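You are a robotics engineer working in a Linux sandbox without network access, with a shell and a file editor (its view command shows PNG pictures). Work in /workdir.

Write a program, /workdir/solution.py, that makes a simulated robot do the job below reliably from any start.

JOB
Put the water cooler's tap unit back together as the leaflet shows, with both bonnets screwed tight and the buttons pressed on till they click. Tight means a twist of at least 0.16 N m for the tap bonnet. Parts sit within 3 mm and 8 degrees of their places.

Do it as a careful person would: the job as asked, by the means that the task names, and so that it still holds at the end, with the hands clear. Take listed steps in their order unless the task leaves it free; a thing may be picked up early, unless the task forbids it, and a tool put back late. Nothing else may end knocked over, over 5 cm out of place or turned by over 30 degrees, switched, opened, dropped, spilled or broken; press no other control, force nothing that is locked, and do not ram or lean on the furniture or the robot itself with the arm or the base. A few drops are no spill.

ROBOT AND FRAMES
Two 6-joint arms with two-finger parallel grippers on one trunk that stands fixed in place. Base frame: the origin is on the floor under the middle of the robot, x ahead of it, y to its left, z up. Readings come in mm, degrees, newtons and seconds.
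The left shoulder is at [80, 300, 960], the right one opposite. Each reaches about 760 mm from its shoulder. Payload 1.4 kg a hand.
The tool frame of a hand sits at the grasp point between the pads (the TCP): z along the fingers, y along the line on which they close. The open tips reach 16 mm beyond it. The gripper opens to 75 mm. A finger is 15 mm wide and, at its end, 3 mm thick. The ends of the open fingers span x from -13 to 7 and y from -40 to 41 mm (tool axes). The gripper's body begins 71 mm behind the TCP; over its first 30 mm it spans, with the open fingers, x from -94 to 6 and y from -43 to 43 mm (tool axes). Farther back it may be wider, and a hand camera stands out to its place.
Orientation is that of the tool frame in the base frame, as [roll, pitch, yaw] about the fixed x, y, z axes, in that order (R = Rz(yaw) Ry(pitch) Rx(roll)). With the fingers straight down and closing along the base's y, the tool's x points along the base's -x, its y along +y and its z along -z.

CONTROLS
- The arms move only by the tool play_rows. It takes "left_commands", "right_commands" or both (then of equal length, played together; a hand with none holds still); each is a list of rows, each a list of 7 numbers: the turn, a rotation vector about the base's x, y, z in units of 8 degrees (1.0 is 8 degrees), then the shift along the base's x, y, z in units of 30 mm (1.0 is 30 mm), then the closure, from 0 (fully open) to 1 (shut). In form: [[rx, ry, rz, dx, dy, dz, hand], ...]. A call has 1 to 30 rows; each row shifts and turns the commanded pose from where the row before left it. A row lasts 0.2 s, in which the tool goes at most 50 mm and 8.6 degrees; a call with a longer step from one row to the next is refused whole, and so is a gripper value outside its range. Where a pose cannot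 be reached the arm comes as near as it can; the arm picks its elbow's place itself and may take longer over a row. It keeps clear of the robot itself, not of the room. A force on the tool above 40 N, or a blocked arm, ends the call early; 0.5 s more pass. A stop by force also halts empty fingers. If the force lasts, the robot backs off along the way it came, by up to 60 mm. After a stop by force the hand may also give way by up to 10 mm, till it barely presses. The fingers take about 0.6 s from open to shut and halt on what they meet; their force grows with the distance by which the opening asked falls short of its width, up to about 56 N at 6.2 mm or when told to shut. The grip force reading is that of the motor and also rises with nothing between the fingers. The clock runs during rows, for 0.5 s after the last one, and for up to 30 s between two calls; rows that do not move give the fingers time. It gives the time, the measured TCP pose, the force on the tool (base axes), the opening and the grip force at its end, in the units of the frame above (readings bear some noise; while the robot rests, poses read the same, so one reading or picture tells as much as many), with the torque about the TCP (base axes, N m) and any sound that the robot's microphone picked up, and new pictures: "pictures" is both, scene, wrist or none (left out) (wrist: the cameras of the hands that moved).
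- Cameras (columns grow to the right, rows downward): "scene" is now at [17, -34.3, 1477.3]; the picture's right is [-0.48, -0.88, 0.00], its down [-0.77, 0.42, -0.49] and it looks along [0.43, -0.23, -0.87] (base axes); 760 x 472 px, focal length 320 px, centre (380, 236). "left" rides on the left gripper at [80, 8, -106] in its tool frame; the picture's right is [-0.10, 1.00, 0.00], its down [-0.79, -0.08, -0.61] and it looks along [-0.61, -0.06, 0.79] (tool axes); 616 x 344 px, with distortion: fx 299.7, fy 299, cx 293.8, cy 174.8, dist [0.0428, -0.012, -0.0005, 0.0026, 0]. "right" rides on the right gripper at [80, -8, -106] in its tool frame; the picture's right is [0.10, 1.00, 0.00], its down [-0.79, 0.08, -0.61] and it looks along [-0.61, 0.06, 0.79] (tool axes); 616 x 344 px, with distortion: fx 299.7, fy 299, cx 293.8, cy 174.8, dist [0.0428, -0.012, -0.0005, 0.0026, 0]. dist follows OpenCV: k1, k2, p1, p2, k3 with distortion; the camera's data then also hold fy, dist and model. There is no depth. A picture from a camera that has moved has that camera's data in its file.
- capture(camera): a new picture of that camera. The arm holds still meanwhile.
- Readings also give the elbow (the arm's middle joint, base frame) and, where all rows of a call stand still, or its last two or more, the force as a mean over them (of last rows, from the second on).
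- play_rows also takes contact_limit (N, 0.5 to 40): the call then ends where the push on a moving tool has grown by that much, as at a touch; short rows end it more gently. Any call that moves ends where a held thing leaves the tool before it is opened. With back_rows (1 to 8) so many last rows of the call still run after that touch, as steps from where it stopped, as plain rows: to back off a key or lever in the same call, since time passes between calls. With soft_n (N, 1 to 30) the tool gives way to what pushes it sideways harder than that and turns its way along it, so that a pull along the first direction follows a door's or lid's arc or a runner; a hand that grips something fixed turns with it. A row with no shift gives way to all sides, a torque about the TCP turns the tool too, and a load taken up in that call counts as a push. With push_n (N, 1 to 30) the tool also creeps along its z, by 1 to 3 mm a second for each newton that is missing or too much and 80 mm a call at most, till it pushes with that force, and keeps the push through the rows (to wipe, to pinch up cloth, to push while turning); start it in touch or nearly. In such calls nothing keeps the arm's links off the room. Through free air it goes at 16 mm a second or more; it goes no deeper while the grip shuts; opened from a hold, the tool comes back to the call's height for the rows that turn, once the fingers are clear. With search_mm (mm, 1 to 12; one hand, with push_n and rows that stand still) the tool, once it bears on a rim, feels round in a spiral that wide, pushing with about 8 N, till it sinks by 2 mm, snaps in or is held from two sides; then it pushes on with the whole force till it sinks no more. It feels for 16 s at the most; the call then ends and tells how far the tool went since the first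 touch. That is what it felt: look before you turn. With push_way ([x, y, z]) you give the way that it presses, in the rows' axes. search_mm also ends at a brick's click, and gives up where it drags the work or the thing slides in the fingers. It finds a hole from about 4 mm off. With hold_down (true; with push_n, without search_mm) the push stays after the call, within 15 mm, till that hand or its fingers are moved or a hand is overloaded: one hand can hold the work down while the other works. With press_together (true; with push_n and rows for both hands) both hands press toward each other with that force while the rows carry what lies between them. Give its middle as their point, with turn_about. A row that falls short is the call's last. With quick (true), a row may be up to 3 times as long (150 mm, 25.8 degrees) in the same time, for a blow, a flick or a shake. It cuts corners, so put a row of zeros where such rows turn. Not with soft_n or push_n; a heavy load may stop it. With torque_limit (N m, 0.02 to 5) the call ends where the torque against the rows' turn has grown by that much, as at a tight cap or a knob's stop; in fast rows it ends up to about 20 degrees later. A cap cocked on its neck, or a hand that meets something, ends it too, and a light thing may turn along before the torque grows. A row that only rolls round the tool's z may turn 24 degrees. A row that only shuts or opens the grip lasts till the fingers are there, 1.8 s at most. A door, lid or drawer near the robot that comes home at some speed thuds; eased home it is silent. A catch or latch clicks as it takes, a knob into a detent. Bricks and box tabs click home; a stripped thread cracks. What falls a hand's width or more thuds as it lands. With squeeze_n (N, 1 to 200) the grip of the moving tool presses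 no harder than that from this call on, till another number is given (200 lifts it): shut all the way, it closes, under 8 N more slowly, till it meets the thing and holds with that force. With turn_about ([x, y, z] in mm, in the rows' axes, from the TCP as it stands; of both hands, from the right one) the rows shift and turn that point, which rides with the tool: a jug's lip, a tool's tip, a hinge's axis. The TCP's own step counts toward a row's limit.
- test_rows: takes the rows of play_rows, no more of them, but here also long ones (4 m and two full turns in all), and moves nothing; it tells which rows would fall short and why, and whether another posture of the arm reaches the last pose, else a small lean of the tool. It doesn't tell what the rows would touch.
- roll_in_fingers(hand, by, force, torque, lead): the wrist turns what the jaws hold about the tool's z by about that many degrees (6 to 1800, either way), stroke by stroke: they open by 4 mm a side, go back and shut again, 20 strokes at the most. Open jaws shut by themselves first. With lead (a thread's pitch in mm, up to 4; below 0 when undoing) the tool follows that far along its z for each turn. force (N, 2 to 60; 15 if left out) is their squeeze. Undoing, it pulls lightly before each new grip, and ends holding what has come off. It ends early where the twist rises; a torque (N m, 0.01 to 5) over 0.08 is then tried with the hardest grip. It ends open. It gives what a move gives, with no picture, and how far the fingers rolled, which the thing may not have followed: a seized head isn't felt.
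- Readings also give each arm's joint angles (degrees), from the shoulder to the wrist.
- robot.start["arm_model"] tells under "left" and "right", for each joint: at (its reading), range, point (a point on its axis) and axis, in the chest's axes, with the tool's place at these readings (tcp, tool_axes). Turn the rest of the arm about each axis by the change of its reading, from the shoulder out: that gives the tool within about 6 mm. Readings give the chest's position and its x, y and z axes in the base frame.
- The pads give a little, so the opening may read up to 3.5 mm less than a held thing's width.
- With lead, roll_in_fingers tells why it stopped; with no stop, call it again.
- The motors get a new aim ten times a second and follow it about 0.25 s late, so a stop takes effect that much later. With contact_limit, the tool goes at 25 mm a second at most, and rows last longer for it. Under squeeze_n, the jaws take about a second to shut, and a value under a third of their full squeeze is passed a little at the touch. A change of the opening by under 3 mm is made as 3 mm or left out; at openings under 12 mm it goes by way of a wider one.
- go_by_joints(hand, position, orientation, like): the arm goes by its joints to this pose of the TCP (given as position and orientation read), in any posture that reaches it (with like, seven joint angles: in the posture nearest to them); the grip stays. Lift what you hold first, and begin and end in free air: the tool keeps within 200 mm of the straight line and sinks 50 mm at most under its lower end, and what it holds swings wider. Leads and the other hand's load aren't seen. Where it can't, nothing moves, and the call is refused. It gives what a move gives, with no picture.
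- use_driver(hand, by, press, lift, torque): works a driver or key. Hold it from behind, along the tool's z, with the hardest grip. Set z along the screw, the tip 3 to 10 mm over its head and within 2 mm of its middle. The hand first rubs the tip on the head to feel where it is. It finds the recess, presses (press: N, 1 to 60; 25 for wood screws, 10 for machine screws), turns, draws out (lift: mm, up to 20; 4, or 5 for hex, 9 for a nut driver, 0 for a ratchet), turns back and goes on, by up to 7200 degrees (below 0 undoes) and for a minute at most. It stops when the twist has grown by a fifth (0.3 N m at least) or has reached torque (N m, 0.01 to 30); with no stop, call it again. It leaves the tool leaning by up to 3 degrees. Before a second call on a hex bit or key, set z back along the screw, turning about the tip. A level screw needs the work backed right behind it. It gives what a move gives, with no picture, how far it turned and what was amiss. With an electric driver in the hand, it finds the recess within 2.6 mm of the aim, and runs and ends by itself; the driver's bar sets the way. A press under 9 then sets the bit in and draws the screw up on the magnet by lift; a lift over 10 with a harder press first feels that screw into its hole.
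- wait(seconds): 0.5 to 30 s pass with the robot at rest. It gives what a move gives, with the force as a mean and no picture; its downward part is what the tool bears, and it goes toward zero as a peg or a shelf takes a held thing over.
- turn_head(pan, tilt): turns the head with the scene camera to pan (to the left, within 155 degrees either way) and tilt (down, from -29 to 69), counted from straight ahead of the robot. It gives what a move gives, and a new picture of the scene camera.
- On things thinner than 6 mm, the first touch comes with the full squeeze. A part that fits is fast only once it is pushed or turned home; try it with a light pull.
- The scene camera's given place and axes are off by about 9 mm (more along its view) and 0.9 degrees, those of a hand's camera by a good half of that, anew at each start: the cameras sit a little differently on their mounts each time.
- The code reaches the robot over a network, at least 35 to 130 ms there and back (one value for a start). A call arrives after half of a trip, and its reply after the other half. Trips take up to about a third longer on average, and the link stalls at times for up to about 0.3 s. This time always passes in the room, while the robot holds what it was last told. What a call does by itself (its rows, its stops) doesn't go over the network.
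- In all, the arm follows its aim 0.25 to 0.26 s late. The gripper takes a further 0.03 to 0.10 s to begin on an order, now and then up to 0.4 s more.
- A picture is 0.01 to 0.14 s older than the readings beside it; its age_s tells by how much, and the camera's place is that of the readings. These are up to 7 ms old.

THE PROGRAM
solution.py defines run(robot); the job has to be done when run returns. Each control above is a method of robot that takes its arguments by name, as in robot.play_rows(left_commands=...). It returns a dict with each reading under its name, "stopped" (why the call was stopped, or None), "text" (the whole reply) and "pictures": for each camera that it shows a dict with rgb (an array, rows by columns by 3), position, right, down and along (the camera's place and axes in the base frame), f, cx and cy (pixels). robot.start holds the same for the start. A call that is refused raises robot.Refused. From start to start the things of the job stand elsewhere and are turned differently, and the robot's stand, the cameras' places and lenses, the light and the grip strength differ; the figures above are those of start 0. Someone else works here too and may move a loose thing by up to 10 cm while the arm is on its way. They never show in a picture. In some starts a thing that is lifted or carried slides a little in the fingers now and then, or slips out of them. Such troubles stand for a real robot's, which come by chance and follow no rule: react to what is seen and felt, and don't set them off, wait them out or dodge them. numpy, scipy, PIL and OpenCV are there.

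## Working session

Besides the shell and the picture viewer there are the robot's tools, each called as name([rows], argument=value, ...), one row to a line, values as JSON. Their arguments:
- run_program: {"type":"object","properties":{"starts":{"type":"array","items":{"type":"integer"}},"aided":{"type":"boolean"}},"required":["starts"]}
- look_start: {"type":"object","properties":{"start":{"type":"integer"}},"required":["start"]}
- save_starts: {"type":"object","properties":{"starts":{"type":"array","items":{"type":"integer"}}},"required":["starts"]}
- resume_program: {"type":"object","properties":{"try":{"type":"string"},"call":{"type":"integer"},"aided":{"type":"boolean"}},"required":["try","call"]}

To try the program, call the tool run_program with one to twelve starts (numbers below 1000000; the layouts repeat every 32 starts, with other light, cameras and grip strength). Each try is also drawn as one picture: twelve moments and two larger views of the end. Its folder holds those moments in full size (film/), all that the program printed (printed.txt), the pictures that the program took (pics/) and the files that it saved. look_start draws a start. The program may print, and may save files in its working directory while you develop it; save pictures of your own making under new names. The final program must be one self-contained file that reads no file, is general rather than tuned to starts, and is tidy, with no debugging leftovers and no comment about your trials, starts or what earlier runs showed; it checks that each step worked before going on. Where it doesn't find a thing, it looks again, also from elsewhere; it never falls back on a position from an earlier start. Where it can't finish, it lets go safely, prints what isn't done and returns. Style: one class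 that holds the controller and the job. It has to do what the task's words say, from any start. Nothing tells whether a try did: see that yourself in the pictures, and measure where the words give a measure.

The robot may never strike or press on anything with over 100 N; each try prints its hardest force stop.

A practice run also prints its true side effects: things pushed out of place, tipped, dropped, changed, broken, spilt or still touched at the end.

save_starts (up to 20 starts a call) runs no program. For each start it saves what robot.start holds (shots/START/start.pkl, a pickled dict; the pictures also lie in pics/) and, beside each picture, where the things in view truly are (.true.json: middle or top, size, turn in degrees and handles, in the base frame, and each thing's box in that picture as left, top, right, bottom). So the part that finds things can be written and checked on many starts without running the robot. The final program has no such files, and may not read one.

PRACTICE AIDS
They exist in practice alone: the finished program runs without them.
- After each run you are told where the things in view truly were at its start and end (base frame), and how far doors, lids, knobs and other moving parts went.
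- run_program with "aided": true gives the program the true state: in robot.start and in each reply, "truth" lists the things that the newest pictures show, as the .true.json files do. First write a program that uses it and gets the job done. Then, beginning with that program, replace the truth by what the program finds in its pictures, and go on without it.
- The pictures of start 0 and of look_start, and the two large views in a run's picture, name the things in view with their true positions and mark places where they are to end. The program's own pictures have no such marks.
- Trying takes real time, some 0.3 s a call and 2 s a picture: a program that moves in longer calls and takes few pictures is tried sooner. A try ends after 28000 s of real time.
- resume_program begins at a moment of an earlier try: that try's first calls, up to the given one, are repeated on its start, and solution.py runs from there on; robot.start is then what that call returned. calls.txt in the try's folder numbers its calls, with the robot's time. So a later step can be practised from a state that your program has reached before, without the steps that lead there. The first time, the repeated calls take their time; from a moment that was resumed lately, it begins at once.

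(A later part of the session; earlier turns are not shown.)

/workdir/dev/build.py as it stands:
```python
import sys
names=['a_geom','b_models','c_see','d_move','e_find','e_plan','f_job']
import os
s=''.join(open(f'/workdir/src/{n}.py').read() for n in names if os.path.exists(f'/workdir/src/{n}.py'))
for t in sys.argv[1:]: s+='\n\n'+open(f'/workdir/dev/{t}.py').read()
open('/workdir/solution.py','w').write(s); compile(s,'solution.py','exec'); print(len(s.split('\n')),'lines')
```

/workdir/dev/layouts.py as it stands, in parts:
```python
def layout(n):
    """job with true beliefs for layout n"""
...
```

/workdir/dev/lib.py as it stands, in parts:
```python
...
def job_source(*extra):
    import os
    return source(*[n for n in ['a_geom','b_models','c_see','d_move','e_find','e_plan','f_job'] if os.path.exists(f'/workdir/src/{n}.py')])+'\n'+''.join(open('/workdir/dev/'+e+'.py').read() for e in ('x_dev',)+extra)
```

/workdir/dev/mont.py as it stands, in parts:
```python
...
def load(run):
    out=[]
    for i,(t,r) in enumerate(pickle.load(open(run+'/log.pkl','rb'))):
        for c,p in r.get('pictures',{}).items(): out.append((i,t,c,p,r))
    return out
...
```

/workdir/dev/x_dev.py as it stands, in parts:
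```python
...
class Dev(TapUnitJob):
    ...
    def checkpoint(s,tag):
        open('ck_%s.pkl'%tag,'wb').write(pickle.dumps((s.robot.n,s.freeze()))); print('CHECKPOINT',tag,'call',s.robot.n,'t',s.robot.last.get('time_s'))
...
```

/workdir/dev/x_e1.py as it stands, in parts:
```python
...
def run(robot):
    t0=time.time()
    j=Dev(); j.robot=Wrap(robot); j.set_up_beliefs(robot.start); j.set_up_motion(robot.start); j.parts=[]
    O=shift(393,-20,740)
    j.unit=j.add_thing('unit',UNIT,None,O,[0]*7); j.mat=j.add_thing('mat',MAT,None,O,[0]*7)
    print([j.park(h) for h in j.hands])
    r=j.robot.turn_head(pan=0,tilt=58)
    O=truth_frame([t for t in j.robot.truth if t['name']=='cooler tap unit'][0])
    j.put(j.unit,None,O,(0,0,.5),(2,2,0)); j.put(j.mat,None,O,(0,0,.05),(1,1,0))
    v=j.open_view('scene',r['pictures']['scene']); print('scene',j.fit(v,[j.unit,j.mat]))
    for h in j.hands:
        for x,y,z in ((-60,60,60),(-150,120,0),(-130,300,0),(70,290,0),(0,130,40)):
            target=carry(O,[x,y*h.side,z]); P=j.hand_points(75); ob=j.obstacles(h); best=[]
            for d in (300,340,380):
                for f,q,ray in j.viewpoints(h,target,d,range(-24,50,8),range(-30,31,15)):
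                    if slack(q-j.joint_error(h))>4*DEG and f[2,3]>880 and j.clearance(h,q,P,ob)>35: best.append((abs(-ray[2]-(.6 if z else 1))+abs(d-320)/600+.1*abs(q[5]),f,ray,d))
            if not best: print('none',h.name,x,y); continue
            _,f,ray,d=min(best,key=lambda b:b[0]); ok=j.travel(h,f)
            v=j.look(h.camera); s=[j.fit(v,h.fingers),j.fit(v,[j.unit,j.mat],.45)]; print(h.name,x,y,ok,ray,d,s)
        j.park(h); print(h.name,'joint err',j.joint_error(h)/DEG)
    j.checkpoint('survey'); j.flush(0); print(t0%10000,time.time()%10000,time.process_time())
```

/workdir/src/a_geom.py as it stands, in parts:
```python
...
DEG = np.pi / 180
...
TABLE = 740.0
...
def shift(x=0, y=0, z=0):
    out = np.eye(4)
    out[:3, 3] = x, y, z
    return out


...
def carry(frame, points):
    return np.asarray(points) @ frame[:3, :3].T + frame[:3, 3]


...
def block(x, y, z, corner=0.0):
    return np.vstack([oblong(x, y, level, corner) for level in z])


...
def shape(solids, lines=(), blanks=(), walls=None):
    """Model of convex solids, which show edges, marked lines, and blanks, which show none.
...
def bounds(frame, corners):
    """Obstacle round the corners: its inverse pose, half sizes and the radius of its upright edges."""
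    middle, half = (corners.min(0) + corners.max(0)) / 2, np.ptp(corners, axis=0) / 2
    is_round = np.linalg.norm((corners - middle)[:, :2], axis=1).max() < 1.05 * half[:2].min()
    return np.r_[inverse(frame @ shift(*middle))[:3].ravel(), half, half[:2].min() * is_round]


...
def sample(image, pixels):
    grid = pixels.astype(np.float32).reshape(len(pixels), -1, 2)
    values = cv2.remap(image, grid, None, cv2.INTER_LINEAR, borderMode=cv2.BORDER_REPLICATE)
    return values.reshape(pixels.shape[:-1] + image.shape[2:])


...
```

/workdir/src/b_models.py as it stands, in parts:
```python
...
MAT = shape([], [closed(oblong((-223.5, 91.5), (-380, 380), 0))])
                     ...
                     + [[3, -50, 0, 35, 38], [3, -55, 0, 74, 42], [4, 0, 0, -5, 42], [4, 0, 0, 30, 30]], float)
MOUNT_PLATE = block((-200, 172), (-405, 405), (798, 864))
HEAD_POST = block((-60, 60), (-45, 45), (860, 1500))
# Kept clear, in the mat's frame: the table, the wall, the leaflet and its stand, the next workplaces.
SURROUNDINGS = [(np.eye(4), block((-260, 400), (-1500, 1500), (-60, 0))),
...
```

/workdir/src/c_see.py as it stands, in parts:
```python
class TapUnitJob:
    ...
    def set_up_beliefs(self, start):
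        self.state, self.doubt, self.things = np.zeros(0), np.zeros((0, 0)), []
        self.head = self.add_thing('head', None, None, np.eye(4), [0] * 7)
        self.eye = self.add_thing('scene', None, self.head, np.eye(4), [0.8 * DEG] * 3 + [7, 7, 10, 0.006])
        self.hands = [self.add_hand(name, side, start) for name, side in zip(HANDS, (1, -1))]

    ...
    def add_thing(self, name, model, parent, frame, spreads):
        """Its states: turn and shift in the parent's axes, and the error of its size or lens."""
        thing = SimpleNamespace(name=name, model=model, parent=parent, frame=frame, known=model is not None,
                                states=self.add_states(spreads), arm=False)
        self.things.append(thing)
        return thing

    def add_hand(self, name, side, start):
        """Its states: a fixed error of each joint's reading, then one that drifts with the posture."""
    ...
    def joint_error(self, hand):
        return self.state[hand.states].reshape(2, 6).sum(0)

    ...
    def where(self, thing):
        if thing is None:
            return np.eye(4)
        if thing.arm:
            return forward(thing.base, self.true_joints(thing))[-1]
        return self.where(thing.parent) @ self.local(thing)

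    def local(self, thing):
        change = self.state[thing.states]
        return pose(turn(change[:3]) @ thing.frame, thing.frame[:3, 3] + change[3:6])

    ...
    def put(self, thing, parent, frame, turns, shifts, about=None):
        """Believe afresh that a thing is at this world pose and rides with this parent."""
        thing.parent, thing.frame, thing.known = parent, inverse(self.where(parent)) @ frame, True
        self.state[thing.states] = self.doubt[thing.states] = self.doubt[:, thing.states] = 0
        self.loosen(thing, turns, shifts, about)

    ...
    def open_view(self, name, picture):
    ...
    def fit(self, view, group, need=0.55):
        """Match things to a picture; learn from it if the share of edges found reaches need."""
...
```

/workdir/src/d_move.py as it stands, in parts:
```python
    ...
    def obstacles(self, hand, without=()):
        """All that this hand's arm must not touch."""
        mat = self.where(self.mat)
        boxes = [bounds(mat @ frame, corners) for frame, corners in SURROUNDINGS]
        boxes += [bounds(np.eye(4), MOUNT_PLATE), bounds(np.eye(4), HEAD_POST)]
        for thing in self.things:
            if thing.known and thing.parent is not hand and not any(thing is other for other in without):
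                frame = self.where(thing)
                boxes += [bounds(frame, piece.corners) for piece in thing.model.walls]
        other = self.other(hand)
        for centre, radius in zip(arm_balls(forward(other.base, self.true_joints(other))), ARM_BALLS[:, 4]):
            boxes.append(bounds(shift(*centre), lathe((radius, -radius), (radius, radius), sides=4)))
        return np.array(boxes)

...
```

run_program(starts=[0,2,4,7,10,13,17,18,23,26,29,31], aided=true)

```text
start 0: the program crashed; ended at 6 s after 3 calls; force stops 0; side effects: none; picture: runs/021_start0/film.png
truly, at the start (base frame, mm): tap seal middle [565.0, 106.0, 751.0], turned -132.0 degrees; tap plunger middle [505.0, 157.0, 766.0], turned -169.0 degrees; tap spring middle [456.0, 158.0, 748.0], turned -100.0 degrees; tap seal middle [406.0, -385.0, 751.0], turned 129.0 degrees; tap plunger middle [372.0, -343.0, 766.0], turned 73.0 degrees; tap spring middle [500.0, -284.0, 748.0], turned -3.0 degrees; drip pan middle [452.0, 33.0, 752.0], turned 54.0 degrees; drip float middle [507.0, -236.0, 752.0], turned 45.0 degrees; drip grille middle [435.0, -225.0, 755.0], turned -90.0 degrees; tap bonnet middle [652.0, 32.0, 757.0], turned -96.0 degrees; blue tap button middle [605.0, 199.0, 748.0], turned -157.0 degrees; tap bonnet middle [651.0, -333.0, 757.0], turned -178.0 degrees; grey tap button middle [530.0, -377.0, 748.0], turned 10.0 degrees; yellow lead middle [318.0, 425.0, 743.0]; yellow plug middle [439.0, 377.0, 745.0], turned -90.0 degrees; cup tube middle [458.0, -615.0, 805.0], turned -90.0 degrees
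truly, at the end (base frame, mm): tap seal middle [565.0, 106.0, 751.0], turned -132.0 degrees; tap plunger middle [505.0, 157.0, 766.0], turned -169.0 degrees; tap spring middle [456.0, 158.0, 748.0], turned -100.0 degrees; tap seal middle [406.0, -385.0, 751.0], turned 129.0 degrees; tap plunger middle [372.0, -343.0, 766.0], turned 73.0 degrees; tap spring middle [500.0, -284.0, 748.0], turned -3.0 degrees; drip pan middle [452.0, 33.0, 752.0], turned 54.0 degrees; drip float middle [507.0, -236.0, 752.0], turned 45.0 degrees; drip grille middle [435.0, -225.0, 755.0], turned -90.0 degrees; tap bonnet middle [652.0, 32.0, 757.0], turned -96.0 degrees; blue tap button middle [605.0, 199.0, 748.0], turned -157.0 degrees; tap bonnet middle [651.0, -333.0, 757.0], turned -178.0 degrees; grey tap button middle [530.0, -377.0, 748.0], turned 10.0 degrees; yellow lead middle [318.0, 425.0, 743.0]; cup tube middle [458.0, -615.0, 805.0], turned -90.0 degrees; yellow plug middle [439.0, 473.0, 745.0], turned -90.0 degrees
[True, True]
Traceback (most recent call last):
  File "solution.py", line 1224, in run
    O=truth_frame([t for t in j.robot.truth if t['name']=='cooler tap unit'][0])
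                  ~~~~~~~~~~~~~~~~~~~~~~~~~~~~~~~~~~~~~~~~~~~~~~~~~~~~~~~~~~^^^
IndexError: list index out of range

start 2: the program crashed; ended at 5 s after 3 calls; force stops 0; side effects: none; picture: runs/021_start2/film.png
truly, at the start (base frame, mm): tap seal middle [563.0, 225.0, 751.0], turned -115.0 degrees; tap plunger middle [455.0, 214.0, 766.0], turned 39.0 degrees; tap spring middle [548.0, 261.0, 748.0], turned -129.0 degrees; tap seal middle [529.0, -298.0, 751.0], turned -132.0 degrees; tap plunger middle [611.0, -180.0, 766.0], turned 13.0 degrees; tap spring middle [671.0, -195.0, 748.0], turned -25.0 degrees; drip pan middle [467.0, 82.0, 752.0], turned -92.0 degrees; drip float middle [555.0, -214.0, 752.0], turned -118.0 degrees; drip grille middle [434.0, -125.0, 755.0], turned -86.0 degrees; tap bonnet middle [667.0, 125.0, 757.0], turned 71.0 degrees; blue tap button middle [629.0, 303.0, 748.0], turned -158.0 degrees; tap bonnet middle [607.0, -285.0, 757.0], turned -44.0 degrees; grey tap button middle [472.0, -294.0, 748.0], turned 118.0 degrees; yellow lead middle [318.0, 525.0, 743.0]; cup tube middle [458.0, -515.0, 805.0], turned -90.0 degrees; yellow plug middle [439.0, 477.0, 745.0], turned -90.0 degrees
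truly, at the end (base frame, mm): tap seal middle [563.0, 225.0, 751.0], turned -115.0 degrees; tap plunger middle [455.0, 214.0, 766.0], turned 39.0 degrees; tap seal middle [529.0, -298.0, 751.0], turned -132.0 degrees; tap plunger middle [611.0, -180.0, 766.0], turned 13.0 degrees; tap spring middle [671.0, -195.0, 748.0], turned -25.0 degrees; drip pan middle [467.0, 82.0, 752.0], turned -92.0 degrees; drip float middle [555.0, -214.0, 752.0], turned -118.0 degrees; drip grille middle [434.0, -125.0, 755.0], turned -86.0 degrees; tap bonnet middle [667.0, 125.0, 757.0], turned 71.0 degrees; blue tap button middle [629.0, 303.0, 748.0], turned -158.0 degrees; tap bonnet middle [607.0, -285.0, 757.0], turned -44.0 degrees; grey tap button middle [472.0, -294.0, 748.0], turned 118.0 degrees; cup tube middle [458.0, -515.0, 805.0], turned -90.0 degrees; yellow lead middle [318.0, 525.0, 743.0]; yellow plug middle [439.0, 477.0, 745.0], turned -90.0 degrees; yellow plug middle [439.0, 573.0, 745.0], turned -90.0 degrees
[True, True]
Traceback (most recent call last):
  File "solution.py", line 1224, in run
    O=truth_frame([t for t in j.robot.truth if t['name']=='cooler tap unit'][0])
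                  ~~~~~~~~~~~~~~~~~~~~~~~~~~~~~~~~~~~~~~~~~~~~~~~~~~~~~~~~~~^^^
IndexError: list index out of range

start 4: the program crashed; ended at 1 s after 1 calls; force stops 0; side effects: none; picture: runs/021_start4/film.png
truly, at the start (base frame, mm): tap seal middle [478.0, 256.0, 751.0], turned -165.0 degrees; tap plunger middle [594.0, 126.0, 766.0], turned -175.0 degrees; tap spring middle [687.0, 296.0, 748.0], turned -109.0 degrees; tap seal middle [477.0, -241.0, 751.0], turned -98.0 degrees; tap plunger middle [372.0, -50.0, 766.0], turned -142.0 degrees; tap spring middle [558.0, -337.0, 748.0], turned 134.0 degrees; drip pan middle [428.0, 107.0, 752.0], turned 63.0 degrees; drip float middle [508.0, -362.0, 752.0], turned -90.0 degrees; drip grille middle [435.0, -125.0, 755.0], turned -90.0 degrees; tap bonnet middle [561.0, 210.0, 757.0], turned 167.0 degrees; blue tap button middle [752.0, 217.0, 748.0], turned 32.0 degrees; tap bonnet middle [604.0, -180.0, 757.0], turned -79.0 degrees; grey tap button middle [700.0, -254.0, 748.0], turned -9.0 degrees; yellow lead middle [318.0, 525.0, 743.0]; cup tube middle [458.0, -515.0, 805.0], turned -90.0 degrees; yellow plug middle [439.0, 477.0, 745.0], turned -90.0 degrees
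truly, at the end (base frame, mm): tap seal middle [478.0, 256.0, 751.0], turned -165.0 degrees; tap plunger middle [594.0, 126.0, 766.0], turned -175.0 degrees; tap spring middle [687.0, 296.0, 748.0], turned -109.0 degrees; tap seal middle [477.0, -241.0, 751.0], turned -98.0 degrees; tap plunger middle [372.0, -50.0, 766.0], turned -142.0 degrees; tap spring middle [558.0, -337.0, 748.0], turned 134.0 degrees; drip pan middle [428.0, 107.0, 752.0], turned 63.0 degrees; drip float middle [508.0, -362.0, 752.0], turned -90.0 degrees; drip grille middle [435.0, -125.0, 755.0], turned -90.0 degrees; tap bonnet middle [561.0, 210.0, 757.0], turned 167.0 degrees; blue tap button middle [752.0, 217.0, 748.0], turned 32.0 degrees; tap bonnet middle [604.0, -180.0, 757.0], turned -79.0 degrees; grey tap button middle [700.0, -254.0, 748.0], turned -9.0 degrees; yellow lead middle [318.0, 525.0, 743.0]; cup tube middle [458.0, -515.0, 805.0], turned -90.0 degrees; yellow plug middle [439.0, 477.0, 745.0], turned -90.0 degrees
[True, True]
Traceback (most recent call last):
  File "solution.py", line 1224, in run
    O=truth_frame([t for t in j.robot.truth if t['name']=='cooler tap unit'][0])
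                  ~~~~~~~~~~~~~~~~~~~~~~~~~~~~~~~~~~~~~~~~~~~~~~~~~~~~~~~~~~^^^
IndexError: list index out of range

start 7: the program crashed; ended at 11 s after 3 calls; force stops 0; side effects: none; picture: runs/021_start7/film.png
truly, at the start (base frame, mm): tap seal middle [282.0, 137.0, 751.0], turned -93.0 degrees; tap plunger middle [284.0, 66.0, 766.0], turned -11.0 degrees; tap spring middle [308.0, 2.0, 748.0], turned 158.0 degrees; tap seal middle [258.0, -328.0, 751.0], turned 96.0 degrees; tap plunger middle [472.0, -152.0, 766.0], turned 60.0 degrees; tap spring middle [380.0, -349.0, 748.0], turned 129.0 degrees; drip pan middle [208.0, 64.0, 752.0], turned -85.0 degrees; drip float middle [306.0, -385.0, 752.0], turned 165.0 degrees; drip grille middle [236.0, -125.0, 755.0], turned -87.0 degrees; tap bonnet middle [390.0, 302.0, 757.0], turned -164.0 degrees; blue tap button middle [314.0, 239.0, 748.0], turned -27.0 degrees; tap bonnet middle [526.0, -268.0, 757.0], turned -66.0 degrees; grey tap button middle [424.0, -277.0, 748.0], turned 78.0 degrees; cooler tap unit middle [410.0, -20.0, 829.0], turned -90.0 degrees; tap unit leaflet middle [594.0, -20.0, 973.0], turned -90.0 degrees; cup tube middle [258.0, -515.0, 805.0], turned -90.0 degrees
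truly, at the end (base frame, mm): tap seal middle [282.0, 137.0, 751.0], turned -93.0 degrees; tap plunger middle [284.0, 66.0, 766.0], turned -11.0 degrees; tap spring middle [308.0, 2.0, 748.0], turned 158.0 degrees; tap seal middle [258.0, -328.0, 751.0], turned 96.0 degrees; tap plunger middle [472.0, -152.0, 766.0], turned 60.0 degrees; tap spring middle [380.0, -349.0, 748.0], turned 129.0 degrees; drip pan middle [208.0, 64.0, 752.0], turned -85.0 degrees; drip float middle [306.0, -385.0, 752.0], turned 165.0 degrees; drip grille middle [236.0, -125.0, 755.0], turned -87.0 degrees; tap bonnet middle [390.0, 302.0, 757.0], turned -164.0 degrees; blue tap button middle [314.0, 239.0, 748.0], turned -27.0 degrees; tap bonnet middle [526.0, -268.0, 757.0], turned -66.0 degrees; grey tap button middle [424.0, -277.0, 748.0], turned 78.0 degrees; cup tube middle [258.0, -515.0, 805.0], turned -90.0 degrees; cup tube middle [402.0, -515.0, 805.0], turned -90.0 degrees; yellow plug middle [239.0, 477.0, 745.0], turned -90.0 degrees
[True, True]
Traceback (most recent call last):
  File "solution.py", line 1224, in run
    O=truth_frame([t for t in j.robot.truth if t['name']=='cooler tap unit'][0])
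                  ~~~~~~~~~~~~~~~~~~~~~~~~~~~~~~~~~~~~~~~~~~~~~~~~~~~~~~~~~~^^^
IndexError: list index out of range

start 10: the program crashed; ended at 11 s after 3 calls; force stops 0; side effects: none; picture: runs/021_start10/film.png
truly, at the start (base frame, mm): tap seal middle [310.0, 221.0, 751.0], turned 165.0 degrees; tap plunger middle [504.0, 214.0, 766.0], turned 139.0 degrees; tap spring middle [366.0, -206.0, 748.0], turned 85.0 degrees; tap seal middle [341.0, -369.0, 751.0], turned -155.0 degrees; tap plunger middle [402.0, -209.0, 766.0], turned -92.0 degrees; tap spring middle [468.0, -263.0, 748.0], turned 135.0 degrees; drip pan middle [247.0, 64.0, 752.0], turned 88.0 degrees; drip float middle [368.0, -164.0, 752.0], turned 80.0 degrees; drip grille middle [229.0, -125.0, 755.0], turned -90.0 degrees; tap bonnet middle [236.0, 237.0, 757.0], turned -80.0 degrees; blue tap button middle [397.0, 232.0, 748.0], turned 26.0 degrees; tap bonnet middle [211.0, -354.0, 757.0], turned 16.0 degrees; cooler tap unit middle [410.0, -20.0, 829.0], turned -90.0 degrees; tap unit leaflet middle [594.0, -20.0, 973.0], turned -90.0 degrees; yellow plug middle [239.0, 477.0, 745.0], turned -90.0 degrees
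truly, at the end (base frame, mm): tap seal middle [310.0, 221.0, 751.0], turned 165.0 degrees; tap plunger middle [504.0, 214.0, 766.0], turned 139.0 degrees; tap spring middle [366.0, -206.0, 748.0], turned 85.0 degrees; tap seal middle [341.0, -369.0, 751.0], turned -155.0 degrees; tap plunger middle [402.0, -209.0, 766.0], turned -92.0 degrees; tap spring middle [468.0, -263.0, 748.0], turned 135.0 degrees; drip pan middle [247.0, 64.0, 752.0], turned 88.0 degrees; drip float middle [368.0, -164.0, 752.0], turned 80.0 degrees; drip grille middle [229.0, -125.0, 755.0], turned -90.0 degrees; tap bonnet middle [236.0, 237.0, 757.0], turned -80.0 degrees; blue tap button middle [397.0, 232.0, 748.0], turned 26.0 degrees; tap bonnet middle [211.0, -354.0, 757.0], turned 16.0 degrees; cup tube middle [258.0, -515.0, 805.0], turned -90.0 degrees; cup tube middle [402.0, -515.0, 805.0], turned -90.0 degrees; yellow plug middle [239.0, 477.0, 745.0], turned -90.0 degrees; yellow plug middle [239.0, 573.0, 745.0], turned -90.0 degrees
[True, True]
Traceback (most recent call last):
  File "solution.py", line 1224, in run
    O=truth_frame([t for t in j.robot.truth if t['name']=='cooler tap unit'][0])
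                  ~~~~~~~~~~~~~~~~~~~~~~~~~~~~~~~~~~~~~~~~~~~~~~~~~~~~~~~~~~^^^
IndexError: list index out of range

start 13: the program crashed; ended at 11 s after 3 calls; force stops 0; side effects: none; picture: runs/021_start13/film.png
truly, at the start (base frame, mm): tap seal middle [294.0, 161.0, 751.0], turned 107.0 degrees; tap plunger middle [340.0, 359.0, 766.0], turned -88.0 degrees; tap spring middle [313.0, 201.0, 748.0], turned 58.0 degrees; tap seal middle [384.0, -110.0, 751.0], turned -95.0 degrees; tap plunger middle [318.0, -293.0, 766.0], turned 20.0 degrees; tap spring middle [331.0, -203.0, 748.0], turned -22.0 degrees; drip pan middle [231.0, 274.0, 752.0], turned -85.0 degrees; drip float middle [331.0, -118.0, 752.0], turned 54.0 degrees; drip grille middle [235.0, -75.0, 755.0], turned -90.0 degrees; tap bonnet middle [270.0, 88.0, 757.0], turned -161.0 degrees; blue tap button middle [412.0, 292.0, 748.0], turned -41.0 degrees; tap bonnet middle [507.0, -367.0, 757.0], turned 96.0 degrees; grey tap button middle [265.0, -206.0, 748.0], turned -19.0 degrees; cooler tap unit middle [410.0, 30.0, 829.0], turned -90.0 degrees; tap unit leaflet middle [594.0, 30.0, 973.0], turned -90.0 degrees
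truly, at the end (base frame, mm): tap seal middle [294.0, 161.0, 751.0], turned 107.0 degrees; tap plunger middle [340.0, 359.0, 766.0], turned -88.0 degrees; tap spring middle [313.0, 201.0, 748.0], turned 58.0 degrees; tap seal middle [384.0, -110.0, 751.0], turned -95.0 degrees; tap plunger middle [318.0, -293.0, 766.0], turned 20.0 degrees; tap spring middle [331.0, -203.0, 748.0], turned -22.0 degrees; drip pan middle [231.0, 274.0, 752.0], turned -85.0 degrees; drip float middle [331.0, -118.0, 752.0], turned 54.0 degrees; drip grille middle [235.0, -75.0, 755.0], turned -90.0 degrees; tap bonnet middle [270.0, 88.0, 757.0], turned -161.0 degrees; blue tap button middle [412.0, 292.0, 748.0], turned -41.0 degrees; tap bonnet middle [507.0, -367.0, 757.0], turned 96.0 degrees; grey tap button middle [265.0, -206.0, 748.0], turned -19.0 degrees; cup tube middle [258.0, -465.0, 805.0], turned -90.0 degrees; cup tube middle [402.0, -465.0, 805.0], turned -90.0 degrees; yellow plug middle [239.0, 527.0, 745.0], turned -90.0 degrees
[True, True]
Traceback (most recent call last):
  File "solution.py", line 1224, in run
    O=truth_frame([t for t in j.robot.truth if t['name']=='cooler tap unit'][0])
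                  ~~~~~~~~~~~~~~~~~~~~~~~~~~~~~~~~~~~~~~~~~~~~~~~~~~~~~~~~~~^^^
IndexError: list index out of range

start 17: the program crashed; ended at 9 s after 3 calls; force stops 0; side effects: none; picture: runs/021_start17/film.png
truly, at the start (base frame, mm): tap seal middle [273.0, 286.0, 751.0], turned -112.0 degrees; tap plunger middle [300.0, 245.0, 766.0], turned 177.0 degrees; tap spring middle [407.0, 300.0, 748.0], turned -41.0 degrees; tap seal middle [351.0, -232.0, 751.0], turned 130.0 degrees; tap plunger middle [363.0, -303.0, 766.0], turned -160.0 degrees; tap spring middle [208.0, -243.0, 748.0], turned -123.0 degrees; drip pan middle [218.0, 100.0, 752.0], turned -86.0 degrees; drip float middle [412.0, -181.0, 752.0], turned -131.0 degrees; drip grille middle [235.0, -125.0, 755.0], turned -90.0 degrees; tap bonnet middle [371.0, 185.0, 757.0], turned -58.0 degrees; blue tap button middle [287.0, 38.0, 748.0], turned 129.0 degrees; tap bonnet middle [196.0, -321.0, 757.0], turned 1.0 degrees; grey tap button middle [304.0, -121.0, 748.0], turned 134.0 degrees; cup tube middle [402.0, -515.0, 805.0], turned -90.0 degrees; cup tube middle [258.0, -515.0, 805.0], turned -90.0 degrees; cooler tap unit middle [410.0, -20.0, 829.0], turned -90.0 degrees
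truly, at the end (base frame, mm): tap seal middle [273.0, 286.0, 751.0], turned -112.0 degrees; tap plunger middle [300.0, 245.0, 766.0], turned 177.0 degrees; tap spring middle [407.0, 300.0, 748.0], turned -41.0 degrees; tap seal middle [351.0, -232.0, 751.0], turned 130.0 degrees; tap plunger middle [363.0, -303.0, 766.0], turned -160.0 degrees; tap spring middle [208.0, -243.0, 748.0], turned -123.0 degrees; drip pan middle [218.0, 100.0, 752.0], turned -86.0 degrees; drip float middle [412.0, -181.0, 752.0], turned -131.0 degrees; drip grille middle [235.0, -125.0, 755.0], turned -90.0 degrees; tap bonnet middle [371.0, 185.0, 757.0], turned -58.0 degrees; blue tap button middle [287.0, 38.0, 748.0], turned 129.0 degrees; tap bonnet middle [196.0, -321.0, 757.0], turned 1.0 degrees; grey tap button middle [304.0, -121.0, 748.0], turned 134.0 degrees; cup tube middle [258.0, -515.0, 805.0], turned -90.0 degrees; cup tube middle [402.0, -515.0, 805.0], turned -90.0 degrees; yellow plug middle [239.0, 477.0, 745.0], turned -90.0 degrees
[True, True]
Traceback (most recent call last):
  File "solution.py", line 1224, in run
    O=truth_frame([t for t in j.robot.truth if t['name']=='cooler tap unit'][0])
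                  ~~~~~~~~~~~~~~~~~~~~~~~~~~~~~~~~~~~~~~~~~~~~~~~~~~~~~~~~~~^^^
IndexError: list index out of range

start 18: the program crashed; ended at 7 s after 3 calls; force stops 0; side effects: none; picture: runs/021_start18/film.png
truly, at the start (base frame, mm): tap seal middle [459.0, -100.0, 751.0], turned -96.0 degrees; tap plunger middle [513.0, 49.0, 766.0], turned -160.0 degrees; tap spring middle [591.0, 147.0, 748.0], turned -70.0 degrees; tap seal middle [459.0, -436.0, 751.0], turned -33.0 degrees; tap plunger middle [463.0, -384.0, 766.0], turned 177.0 degrees; tap spring middle [454.0, -532.0, 748.0], turned -124.0 degrees; drip pan middle [417.0, 40.0, 752.0], turned 91.0 degrees; drip float middle [520.0, -335.0, 752.0], turned 85.0 degrees; drip grille middle [385.0, -225.0, 755.0], turned -90.0 degrees; tap bonnet middle [600.0, 60.0, 757.0], turned 139.0 degrees; blue tap button middle [539.0, 155.0, 748.0], turned -111.0 degrees; grey tap button middle [472.0, -311.0, 748.0], turned -159.0 degrees; yellow plug middle [389.0, 377.0, 745.0], turned -90.0 degrees; yellow lead middle [268.0, 425.0, 743.0]; yellow plug middle [389.0, 473.0, 745.0], turned -90.0 degrees; green plug middle [387.0, 537.0, 745.0], turned -90.0 degrees
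truly, at the end (base frame, mm): tap seal middle [459.0, -100.0, 751.0], turned -96.0 degrees; tap plunger middle [513.0, 49.0, 766.0], turned -160.0 degrees; tap spring middle [591.0, 147.0, 748.0], turned -70.0 degrees; tap seal middle [459.0, -436.0, 751.0], turned -33.0 degrees; tap plunger middle [463.0, -384.0, 766.0], turned 177.0 degrees; tap spring middle [454.0, -532.0, 748.0], turned -124.0 degrees; drip pan middle [417.0, 40.0, 752.0], turned 91.0 degrees; drip float middle [520.0, -335.0, 752.0], turned 85.0 degrees; drip grille middle [385.0, -225.0, 755.0], turned -90.0 degrees; tap bonnet middle [600.0, 60.0, 757.0], turned 139.0 degrees; blue tap button middle [539.0, 155.0, 748.0], turned -111.0 degrees; tap bonnet middle [575.0, -437.0, 757.0], turned 122.0 degrees; grey tap button middle [472.0, -311.0, 748.0], turned -159.0 degrees; cup tube middle [408.0, -615.0, 805.0], turned -90.0 degrees; yellow lead middle [268.0, 425.0, 743.0]; yellow plug middle [389.0, 473.0, 745.0], turned -90.0 degrees
[True, True]
Traceback (most recent call last):
  File "solution.py", line 1224, in run
    O=truth_frame([t for t in j.robot.truth if t['name']=='cooler tap unit'][0])
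                  ~~~~~~~~~~~~~~~~~~~~~~~~~~~~~~~~~~~~~~~~~~~~~~~~~~~~~~~~~~^^^
IndexError: list index out of range

start 23: the program crashed; ended at 8 s after 3 calls; force stops 0; side effects: none; picture: runs/021_start23/film.png
truly, at the start (base frame, mm): tap seal middle [553.0, 110.0, 751.0], turned 30.0 degrees; tap plunger middle [426.0, 152.0, 766.0], turned 45.0 degrees; tap spring middle [591.0, 270.0, 748.0], turned -4.0 degrees; tap plunger middle [517.0, -190.0, 766.0], turned 45.0 degrees; tap spring middle [395.0, -180.0, 748.0], turned 46.0 degrees; drip pan middle [321.0, 84.0, 752.0], turned -104.0 degrees; drip float middle [558.0, -191.0, 752.0], turned -104.0 degrees; drip grille middle [335.0, -125.0, 755.0], turned -90.0 degrees; tap bonnet middle [521.0, 179.0, 757.0], turned -91.0 degrees; blue tap button middle [536.0, 275.0, 748.0], turned 85.0 degrees; tap bonnet middle [312.0, -291.0, 757.0], turned 10.0 degrees; grey tap button middle [410.0, -129.0, 748.0], turned 72.0 degrees; yellow plug middle [339.0, 477.0, 745.0], turned -90.0 degrees; yellow lead middle [218.0, 525.0, 743.0]; yellow plug middle [339.0, 573.0, 745.0], turned -90.0 degrees; green plug middle [336.0, 637.0, 745.0], turned -90.0 degrees
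truly, at the end (base frame, mm): tap seal middle [553.0, 110.0, 751.0], turned 30.0 degrees; tap plunger middle [426.0, 152.0, 766.0], turned 45.0 degrees; tap spring middle [591.0, 270.0, 748.0], turned -4.0 degrees; tap seal middle [529.0, -336.0, 751.0], turned 115.0 degrees; tap plunger middle [517.0, -190.0, 766.0], turned 45.0 degrees; tap spring middle [395.0, -180.0, 748.0], turned 46.0 degrees; drip pan middle [321.0, 84.0, 752.0], turned -104.0 degrees; drip float middle [558.0, -191.0, 752.0], turned -104.0 degrees; drip grille middle [335.0, -125.0, 755.0], turned -90.0 degrees; tap bonnet middle [521.0, 179.0, 757.0], turned -91.0 degrees; blue tap button middle [536.0, 275.0, 748.0], turned 85.0 degrees; tap bonnet middle [312.0, -291.0, 757.0], turned 10.0 degrees; grey tap button middle [410.0, -129.0, 748.0], turned 72.0 degrees; cup tube middle [358.0, -515.0, 805.0], turned -90.0 degrees; yellow plug middle [339.0, 477.0, 745.0], turned -90.0 degrees; yellow lead middle [218.0, 525.0, 743.0]
[True, True]
Traceback (most recent call last):
  File "solution.py", line 1224, in run
    O=truth_frame([t for t in j.robot.truth if t['name']=='cooler tap unit'][0])
                  ~~~~~~~~~~~~~~~~~~~~~~~~~~~~~~~~~~~~~~~~~~~~~~~~~~~~~~~~~~^^^
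IndexError: list index out of range

start 26: the program crashed; ended at 10 s after 3 calls; force stops 0; side effects: none; picture: runs/021_start26/film.png
truly, at the start (base frame, mm): tap seal middle [310.0, -157.0, 751.0], turned -164.0 degrees; tap plunger middle [286.0, 224.0, 766.0], turned -40.0 degrees; tap spring middle [338.0, 110.0, 748.0], turned -25.0 degrees; tap seal middle [285.0, -254.0, 751.0], turned 163.0 degrees; tap plunger middle [303.0, -347.0, 766.0], turned -123.0 degrees; tap spring middle [364.0, -168.0, 748.0], turned -155.0 degrees; drip pan middle [213.0, 96.0, 752.0], turned -88.0 degrees; drip float middle [398.0, -253.0, 752.0], turned -96.0 degrees; drip grille middle [235.0, -125.0, 755.0], turned -90.0 degrees; tap bonnet middle [503.0, 222.0, 757.0], turned 7.0 degrees; blue tap button middle [399.0, 233.0, 748.0], turned 160.0 degrees; tap bonnet middle [452.0, -411.0, 757.0], turned -175.0 degrees; grey tap button middle [475.0, -222.0, 748.0], turned 134.0 degrees; cooler tap unit middle [410.0, -20.0, 829.0], turned -90.0 degrees; tap unit leaflet middle [594.0, -20.0, 973.0], turned -90.0 degrees; cup tube middle [258.0, -515.0, 805.0], turned -90.0 degrees
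truly, at the end (base frame, mm): tap seal middle [310.0, -157.0, 751.0], turned -164.0 degrees; tap plunger middle [286.0, 224.0, 766.0], turned -40.0 degrees; tap spring middle [338.0, 110.0, 748.0], turned -25.0 degrees; tap seal middle [285.0, -254.0, 751.0], turned 163.0 degrees; tap plunger middle [303.0, -347.0, 766.0], turned -123.0 degrees; tap spring middle [364.0, -168.0, 748.0], turned -155.0 degrees; drip pan middle [213.0, 96.0, 752.0], turned -88.0 degrees; drip float middle [398.0, -253.0, 752.0], turned -96.0 degrees; drip grille middle [235.0, -125.0, 755.0], turned -90.0 degrees; tap bonnet middle [503.0, 222.0, 757.0], turned 7.0 degrees; blue tap button middle [399.0, 233.0, 748.0], turned 160.0 degrees; tap bonnet middle [452.0, -411.0, 757.0], turned -175.0 degrees; grey tap button middle [475.0, -222.0, 748.0], turned 134.0 degrees; cup tube middle [258.0, -515.0, 805.0], turned -90.0 degrees; cup tube middle [402.0, -515.0, 805.0], turned -90.0 degrees; yellow plug middle [239.0, 477.0, 745.0], turned -90.0 degrees
[True, True]
Traceback (most recent call last):
  File "solution.py", line 1224, in run
    O=truth_frame([t for t in j.robot.truth if t['name']=='cooler tap unit'][0])
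                  ~~~~~~~~~~~~~~~~~~~~~~~~~~~~~~~~~~~~~~~~~~~~~~~~~~~~~~~~~~^^^
IndexError: list index out of range

start 29: the program crashed; ended at 10 s after 3 calls; force stops 0; side effects: none; picture: runs/021_start29/film.png
truly, at the start (base frame, mm): tap seal middle [548.0, 243.0, 751.0], turned 8.0 degrees; tap plunger middle [416.0, 423.0, 766.0], turned -51.0 degrees; tap spring middle [634.0, 356.0, 748.0], turned 62.0 degrees; tap seal middle [370.0, -162.0, 751.0], turned 160.0 degrees; tap plunger middle [629.0, -212.0, 766.0], turned 163.0 degrees; tap spring middle [410.0, -37.0, 748.0], turned 130.0 degrees; drip pan middle [307.0, 189.0, 752.0], turned -83.0 degrees; drip float middle [549.0, -309.0, 752.0], turned 20.0 degrees; drip grille middle [339.0, -24.0, 755.0], turned -88.0 degrees; tap bonnet middle [564.0, 360.0, 757.0], turned -146.0 degrees; blue tap button middle [395.0, 160.0, 748.0], turned 116.0 degrees; tap bonnet middle [437.0, -213.0, 757.0], turned 59.0 degrees; grey tap button middle [308.0, -288.0, 748.0], turned 151.0 degrees; cooler tap unit middle [510.0, 80.0, 829.0], turned -90.0 degrees; cup tube middle [358.0, -415.0, 805.0], turned -90.0 degrees; tap unit leaflet middle [694.0, 80.0, 973.0], turned -90.0 degrees
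truly, at the end (base frame, mm): tap seal middle [548.0, 243.0, 751.0], turned 8.0 degrees; tap plunger middle [416.0, 423.0, 766.0], turned -51.0 degrees; tap spring middle [634.0, 356.0, 748.0], turned 62.0 degrees; tap seal middle [370.0, -162.0, 751.0], turned 160.0 degrees; tap plunger middle [629.0, -212.0, 766.0], turned 163.0 degrees; tap spring middle [410.0, -37.0, 748.0], turned 130.0 degrees; drip pan middle [307.0, 189.0, 752.0], turned -83.0 degrees; drip float middle [549.0, -309.0, 752.0], turned 20.0 degrees; drip grille middle [339.0, -24.0, 755.0], turned -88.0 degrees; tap bonnet middle [564.0, 360.0, 757.0], turned -146.0 degrees; blue tap button middle [395.0, 160.0, 748.0], turned 116.0 degrees; tap bonnet middle [437.0, -213.0, 757.0], turned 59.0 degrees; grey tap button middle [308.0, -288.0, 748.0], turned 151.0 degrees; cup tube middle [358.0, -415.0, 805.0], turned -90.0 degrees; yellow plug middle [339.0, 577.0, 745.0], turned -90.0 degrees; cup tube middle [502.0, -415.0, 805.0], turned -90.0 degrees
[True, True]
Traceback (most recent call last):
  File "solution.py", line 1224, in run
    O=truth_frame([t for t in j.robot.truth if t['name']=='cooler tap unit'][0])
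                  ~~~~~~~~~~~~~~~~~~~~~~~~~~~~~~~~~~~~~~~~~~~~~~~~~~~~~~~~~~^^^
IndexError: list index out of range

start 31: the program crashed; ended at 7 s after 3 calls; force stops 0; side effects: none; picture: runs/021_start31/film.png
truly, at the start (base frame, mm): tap seal middle [446.0, -135.0, 751.0], turned -152.0 degrees; tap plunger middle [411.0, 117.0, 766.0], turned 0.0 degrees; tap spring middle [324.0, 67.0, 748.0], turned 21.0 degrees; tap seal middle [582.0, -490.0, 751.0], turned -151.0 degrees; tap plunger middle [626.0, -335.0, 766.0], turned -118.0 degrees; tap spring middle [479.0, -362.0, 748.0], turned -1.0 degrees; drip pan middle [398.0, -3.0, 752.0], turned -88.0 degrees; drip float middle [355.0, -364.0, 752.0], turned 93.0 degrees; drip grille middle [385.0, -225.0, 755.0], turned -90.0 degrees; tap bonnet middle [552.0, 81.0, 757.0], turned -112.0 degrees; blue tap button middle [558.0, 12.0, 748.0], turned -86.0 degrees; tap bonnet middle [550.0, -322.0, 757.0], turned 92.0 degrees; grey tap button middle [408.0, -346.0, 748.0], turned 80.0 degrees; yellow plug middle [389.0, 377.0, 745.0], turned -90.0 degrees; yellow lead middle [268.0, 425.0, 743.0]; yellow plug middle [389.0, 473.0, 745.0], turned -90.0 degrees
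truly, at the end (base frame, mm): tap seal middle [446.0, -135.0, 751.0], turned -152.0 degrees; tap plunger middle [411.0, 117.0, 766.0], turned 0.0 degrees; tap spring middle [324.0, 67.0, 748.0], turned 21.0 degrees; tap seal middle [582.0, -490.0, 751.0], turned -151.0 degrees; tap plunger middle [626.0, -335.0, 766.0], turned -118.0 degrees; tap spring middle [479.0, -362.0, 748.0], turned -1.0 degrees; drip pan middle [398.0, -3.0, 752.0], turned -88.0 degrees; drip float middle [355.0, -364.0, 752.0], turned 93.0 degrees; drip grille middle [385.0, -225.0, 755.0], turned -90.0 degrees; tap bonnet middle [552.0, 81.0, 757.0], turned -112.0 degrees; blue tap button middle [558.0, 12.0, 748.0], turned -86.0 degrees; tap bonnet middle [550.0, -322.0, 757.0], turned 92.0 degrees; grey tap button middle [408.0, -346.0, 748.0], turned 80.0 degrees; cup tube middle [408.0, -615.0, 805.0], turned -90.0 degrees; yellow lead middle [268.0, 425.0, 743.0]; yellow plug middle [389.0, 473.0, 745.0], turned -90.0 degrees
[True, True]
Traceback (most recent call last):
  File "solution.py", line 1224, in run
    O=truth_frame([t for t in j.robot.truth if t['name']=='cooler tap unit'][0])
                  ~~~~~~~~~~~~~~~~~~~~~~~~~~~~~~~~~~~~~~~~~~~~~~~~~~~~~~~~~~^^^
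IndexError: list index out of range
```

```bash
cd /workdir; ls runs | tail -12; for d in $(ls -d runs/* | tail -12); do tail -1 $d/printed.txt; done
```

```text
021_start0
021_start10
021_start13
021_start17
021_start18
021_start2
021_start23
021_start26
021_start29
021_start31
021_start4
021_start7
IndexError: list index out of range
IndexError: list index out of range
IndexError: list index out of range
IndexError: list index out of range
IndexError: list index out of range
IndexError: list index out of range
IndexError: list index out of range
IndexError: list index out of range
IndexError: list index out of range
IndexError: list index out of range
IndexError: list index out of range
IndexError: list index out of range
```

```bash
cd /workdir; ls runs/021_start0/pics | head; rm -f /tmp/a.png; python3 - <<'EOF'
import glob,cv2,numpy as np
ims=[cv2.imread(sorted(glob.glob(d+'/pics/*scene.png'))[-1])[40:330,130:630] for d in sorted(glob.glob('/workdir/runs/021_*'))]
cv2.imwrite('/tmp/a.png',np.vstack([np.hstack(ims[k:k+3]) for k in range(0,12,3)]))
EOF
```

```text
000_left.json
000_left.png
000_right.json
000_right.png
000_scene.json
000_scene.png
003_scene.json
003_scene.png
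```

View /tmp/a.png

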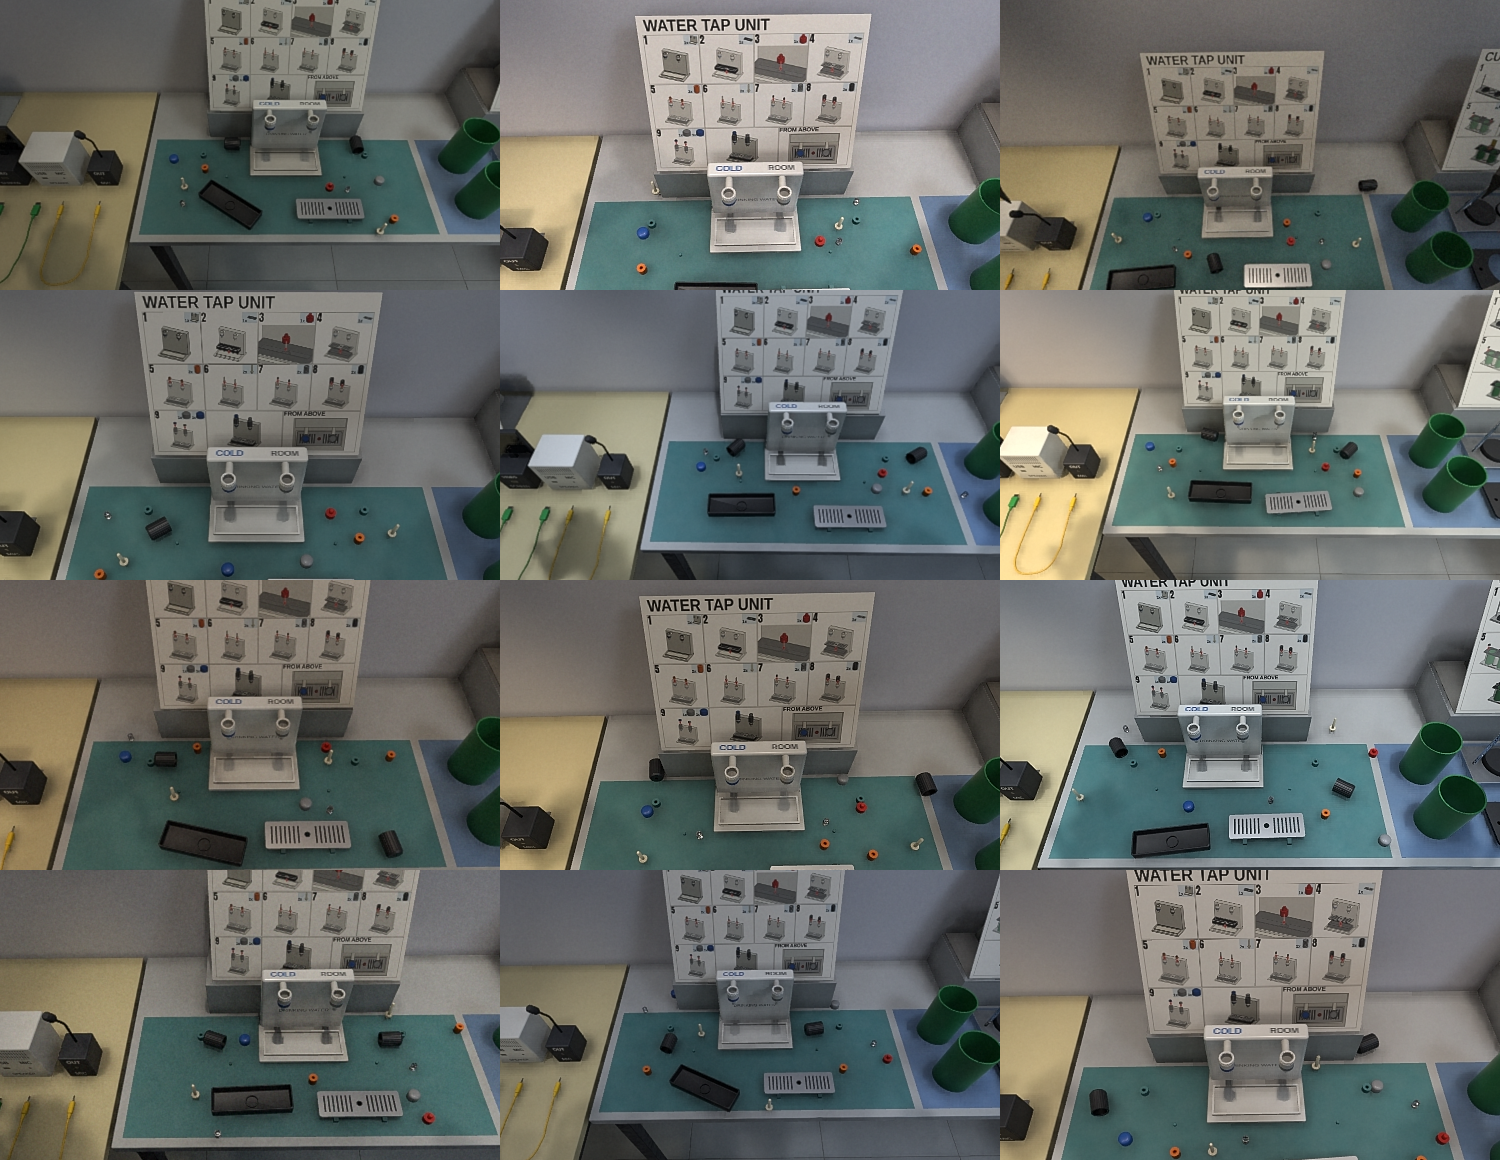

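```bash
cd /workdir; cat > src/e_find.py <<'EOF'

    # ------------------------------------------------------------ finding things

    def find_mat(self, view):
        """Places the mat where its outline holds the most teal. Returns whether its edges fit there."""
        x, y = np.mgrid[0:1000:4, -800:800:4]
        pixels = self.pixels(view, np.dstack([x, y, np.full(x.shape, TABLE)])).reshape(*x.shape, 2)
        red, green, blue = np.moveaxis(sample(np.log(view.rgb.astype(np.float32) + 5), pixels), -1, 0)
        teal = (green - red > 0.2) & (np.abs(blue - green) < 0.6 * (green - red))
        size = np.ptp(MAT.corners, axis=0)[1::-1] / 4
        score = cv2.blur(teal.astype(np.float32), tuple(size.round().astype(int)), borderType=cv2.BORDER_CONSTANT)
        best = np.unravel_index(score.argmax(), x.shape)
        frame = shift(x[best] - MAT.middle[0], y[best], TABLE)
        self.put(self.mat, None, frame, (0, 0, 0.05), (12, 12, 0))
        self.put(self.unit, self.mat, frame, (0, 0, 0.5), (2, 2, 0))
        return score.max() > 0.3 and (self.fit(view, [self.unit, self.mat]) or 0) > 0.55
EOF
cat > /tmp/t.py <<'EOF'
import sys; sys.path.insert(0,'/workdir/dev')
from lib import *
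exec(job_source())
import glob,json
for d in sorted(glob.glob('/workdir/runs/021_*')):
    n=int(d.split('start')[-1]); j=layout(n); O=j.where(j.unit).copy(); f=sorted(glob.glob(d+'/pics/*scene.png'))[-1]
    pic=json.load(open(f[:-3]+'json')); pic['rgb']=cv2.imread(f)[...,::-1].copy()
    v=j.open_view('scene',pic); t=time.time(); ok=j.find_mat(v)
    print(n,ok,v.fits[-1][-1],(j.where(j.unit)-O)[:3,3],j.local(j.unit)[:2,3],'%.1f'%(time.time()-t))
EOF
export OMP_NUM_THREADS=1 OPENBLAS_NUM_THREADS=1; python3 /tmp/t.py
```

```text
Traceback (most recent call last):
  File "/tmp/t.py", line 6, in <module>
    n=int(d.split('start')[-1]); j=layout(n); O=j.where(j.unit).copy(); f=sorted(glob.glob(d+'/pics/*scene.png'))[-1]
                                   ^^^^^^
NameError: name 'layout' is not defined
```

```bash
cd /workdir; sed -i "s/exec(job_source())/exec(job_source('layouts'))/" /tmp/t.py; export OMP_NUM_THREADS=1 OPENBLAS_NUM_THREADS=1; python3 /tmp/t.py 2>&1 | tail -14
```

```text
0 True unit:0.82 [ 6.85 16.97  0.  ] [ 0.71 -0.83] 0.2
10 True unit:0.69 [-5.97  3.04  0.  ] [-0.45 -0.6 ] 0.2
13 True unit:0.66 [10.74  2.12  0.  ] [-0.71  0.49] 0.2
17 True unit:0.72 [0.19 6.95 0.  ] [0.26 0.08] 0.2
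18 True unit:0.88 [ 12.92 -10.81   0.  ] [0.29 0.23] 0.2
2 True unit:0.88 [ 6.44 -2.28  0.  ] [0.03 0.04] 0.2
23 True unit:0.92 [-1.94  2.8   0.  ] [ 0.12 -0.65] 0.2
26 True unit:0.72 [-3.94  1.97  0.  ] [-0.12 -0.03] 0.2
29 True unit:0.92 [ 9.41 -7.61  0.  ] [0.23 0.35] 0.2
31 True unit:0.90 [6.07 0.68 0.  ] [ 0.01 -0.22] 0.2
4 True unit:0.90 [-2.62  7.43  0.  ] [0.26 0.15] 0.1
7 True unit:0.66 [1.65 7.81 0.  ] [-2.58 -0.18] 0.2
```

```bash
cd /workdir; python3 - <<'EOF'
p='/workdir/src/b_models.py'; s=open(p).read()
s=s.replace('''MOUNT_PLATE = block((-200, 172), (-405, 405), (798, 864))
HEAD_POST = block((-60, 60), (-45, 45), (860, 1500))
''','''MOUNT_PLATE = shape([block((-200, 172), (-405, 405), (798, 864))])
HEAD_POST = block((-60, 60), (-45, 45), (860, 1500))
''')
open(p,'w').write(s)
p='/workdir/src/d_move.py'; s=open(p).read()
s=s.replace("boxes += [bounds(np.eye(4), MOUNT_PLATE), bounds(np.eye(4), HEAD_POST)]","boxes.append(bounds(np.eye(4), HEAD_POST))")
open(p,'w').write(s)
p='/workdir/src/c_see.py'; s=open(p).read()
s=s.replace("""        self.hands = [self.add_hand(""","""        self.add_thing('plate', MOUNT_PLATE, None, np.eye(4), [0] * 7)
        self.hands = [self.add_hand(""")
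open(p,'w').write(s)
p='/workdir/dev/x_e1.py'; s=open(p).read()
a=s.index("    O=truth_frame"); b=s.index("    for h in j.hands:\n        for x,y,z")
s=s[:a]+"    v=j.open_view('scene',r['pictures']['scene']); print('scene',j.find_mat(v),v.fits[-1][-1])\n"+s[b:]
s=s.replace("target=carry(O,","target=carry(j.where(j.mat),").replace("; print(h.name,x,y,ok,ray,d,s)","; log.append((h.name,x,y,ok,ray,d,s))").replace("    t0=time.time()","    t0=time.time(); log=[]").replace("; print(h.name,'joint err',j.joint_error(h)/DEG)","").replace("j.checkpoint('survey')","open('survey.txt','w').write('\\n'.join(map(str,log))); j.checkpoint('survey')")
open(p,'w').write(s)
EOF
export OMP_NUM_THREADS=1 OPENBLAS_NUM_THREADS=1; python3 /tmp/t.py 2>&1 | cut -d' ' -f1-3 | tr '\n' ' '; python3 dev/build.py x_dev x_e1
```

```text
0 True unit:0.81 10 True unit:0.90 13 True unit:0.81 17 True unit:0.92 18 True unit:0.89 2 True unit:0.88 23 True unit:0.90 26 True unit:0.91 29 True unit:0.92 31 True unit:0.90 4 True unit:0.88 7 True unit:0.81 1253 lines
```

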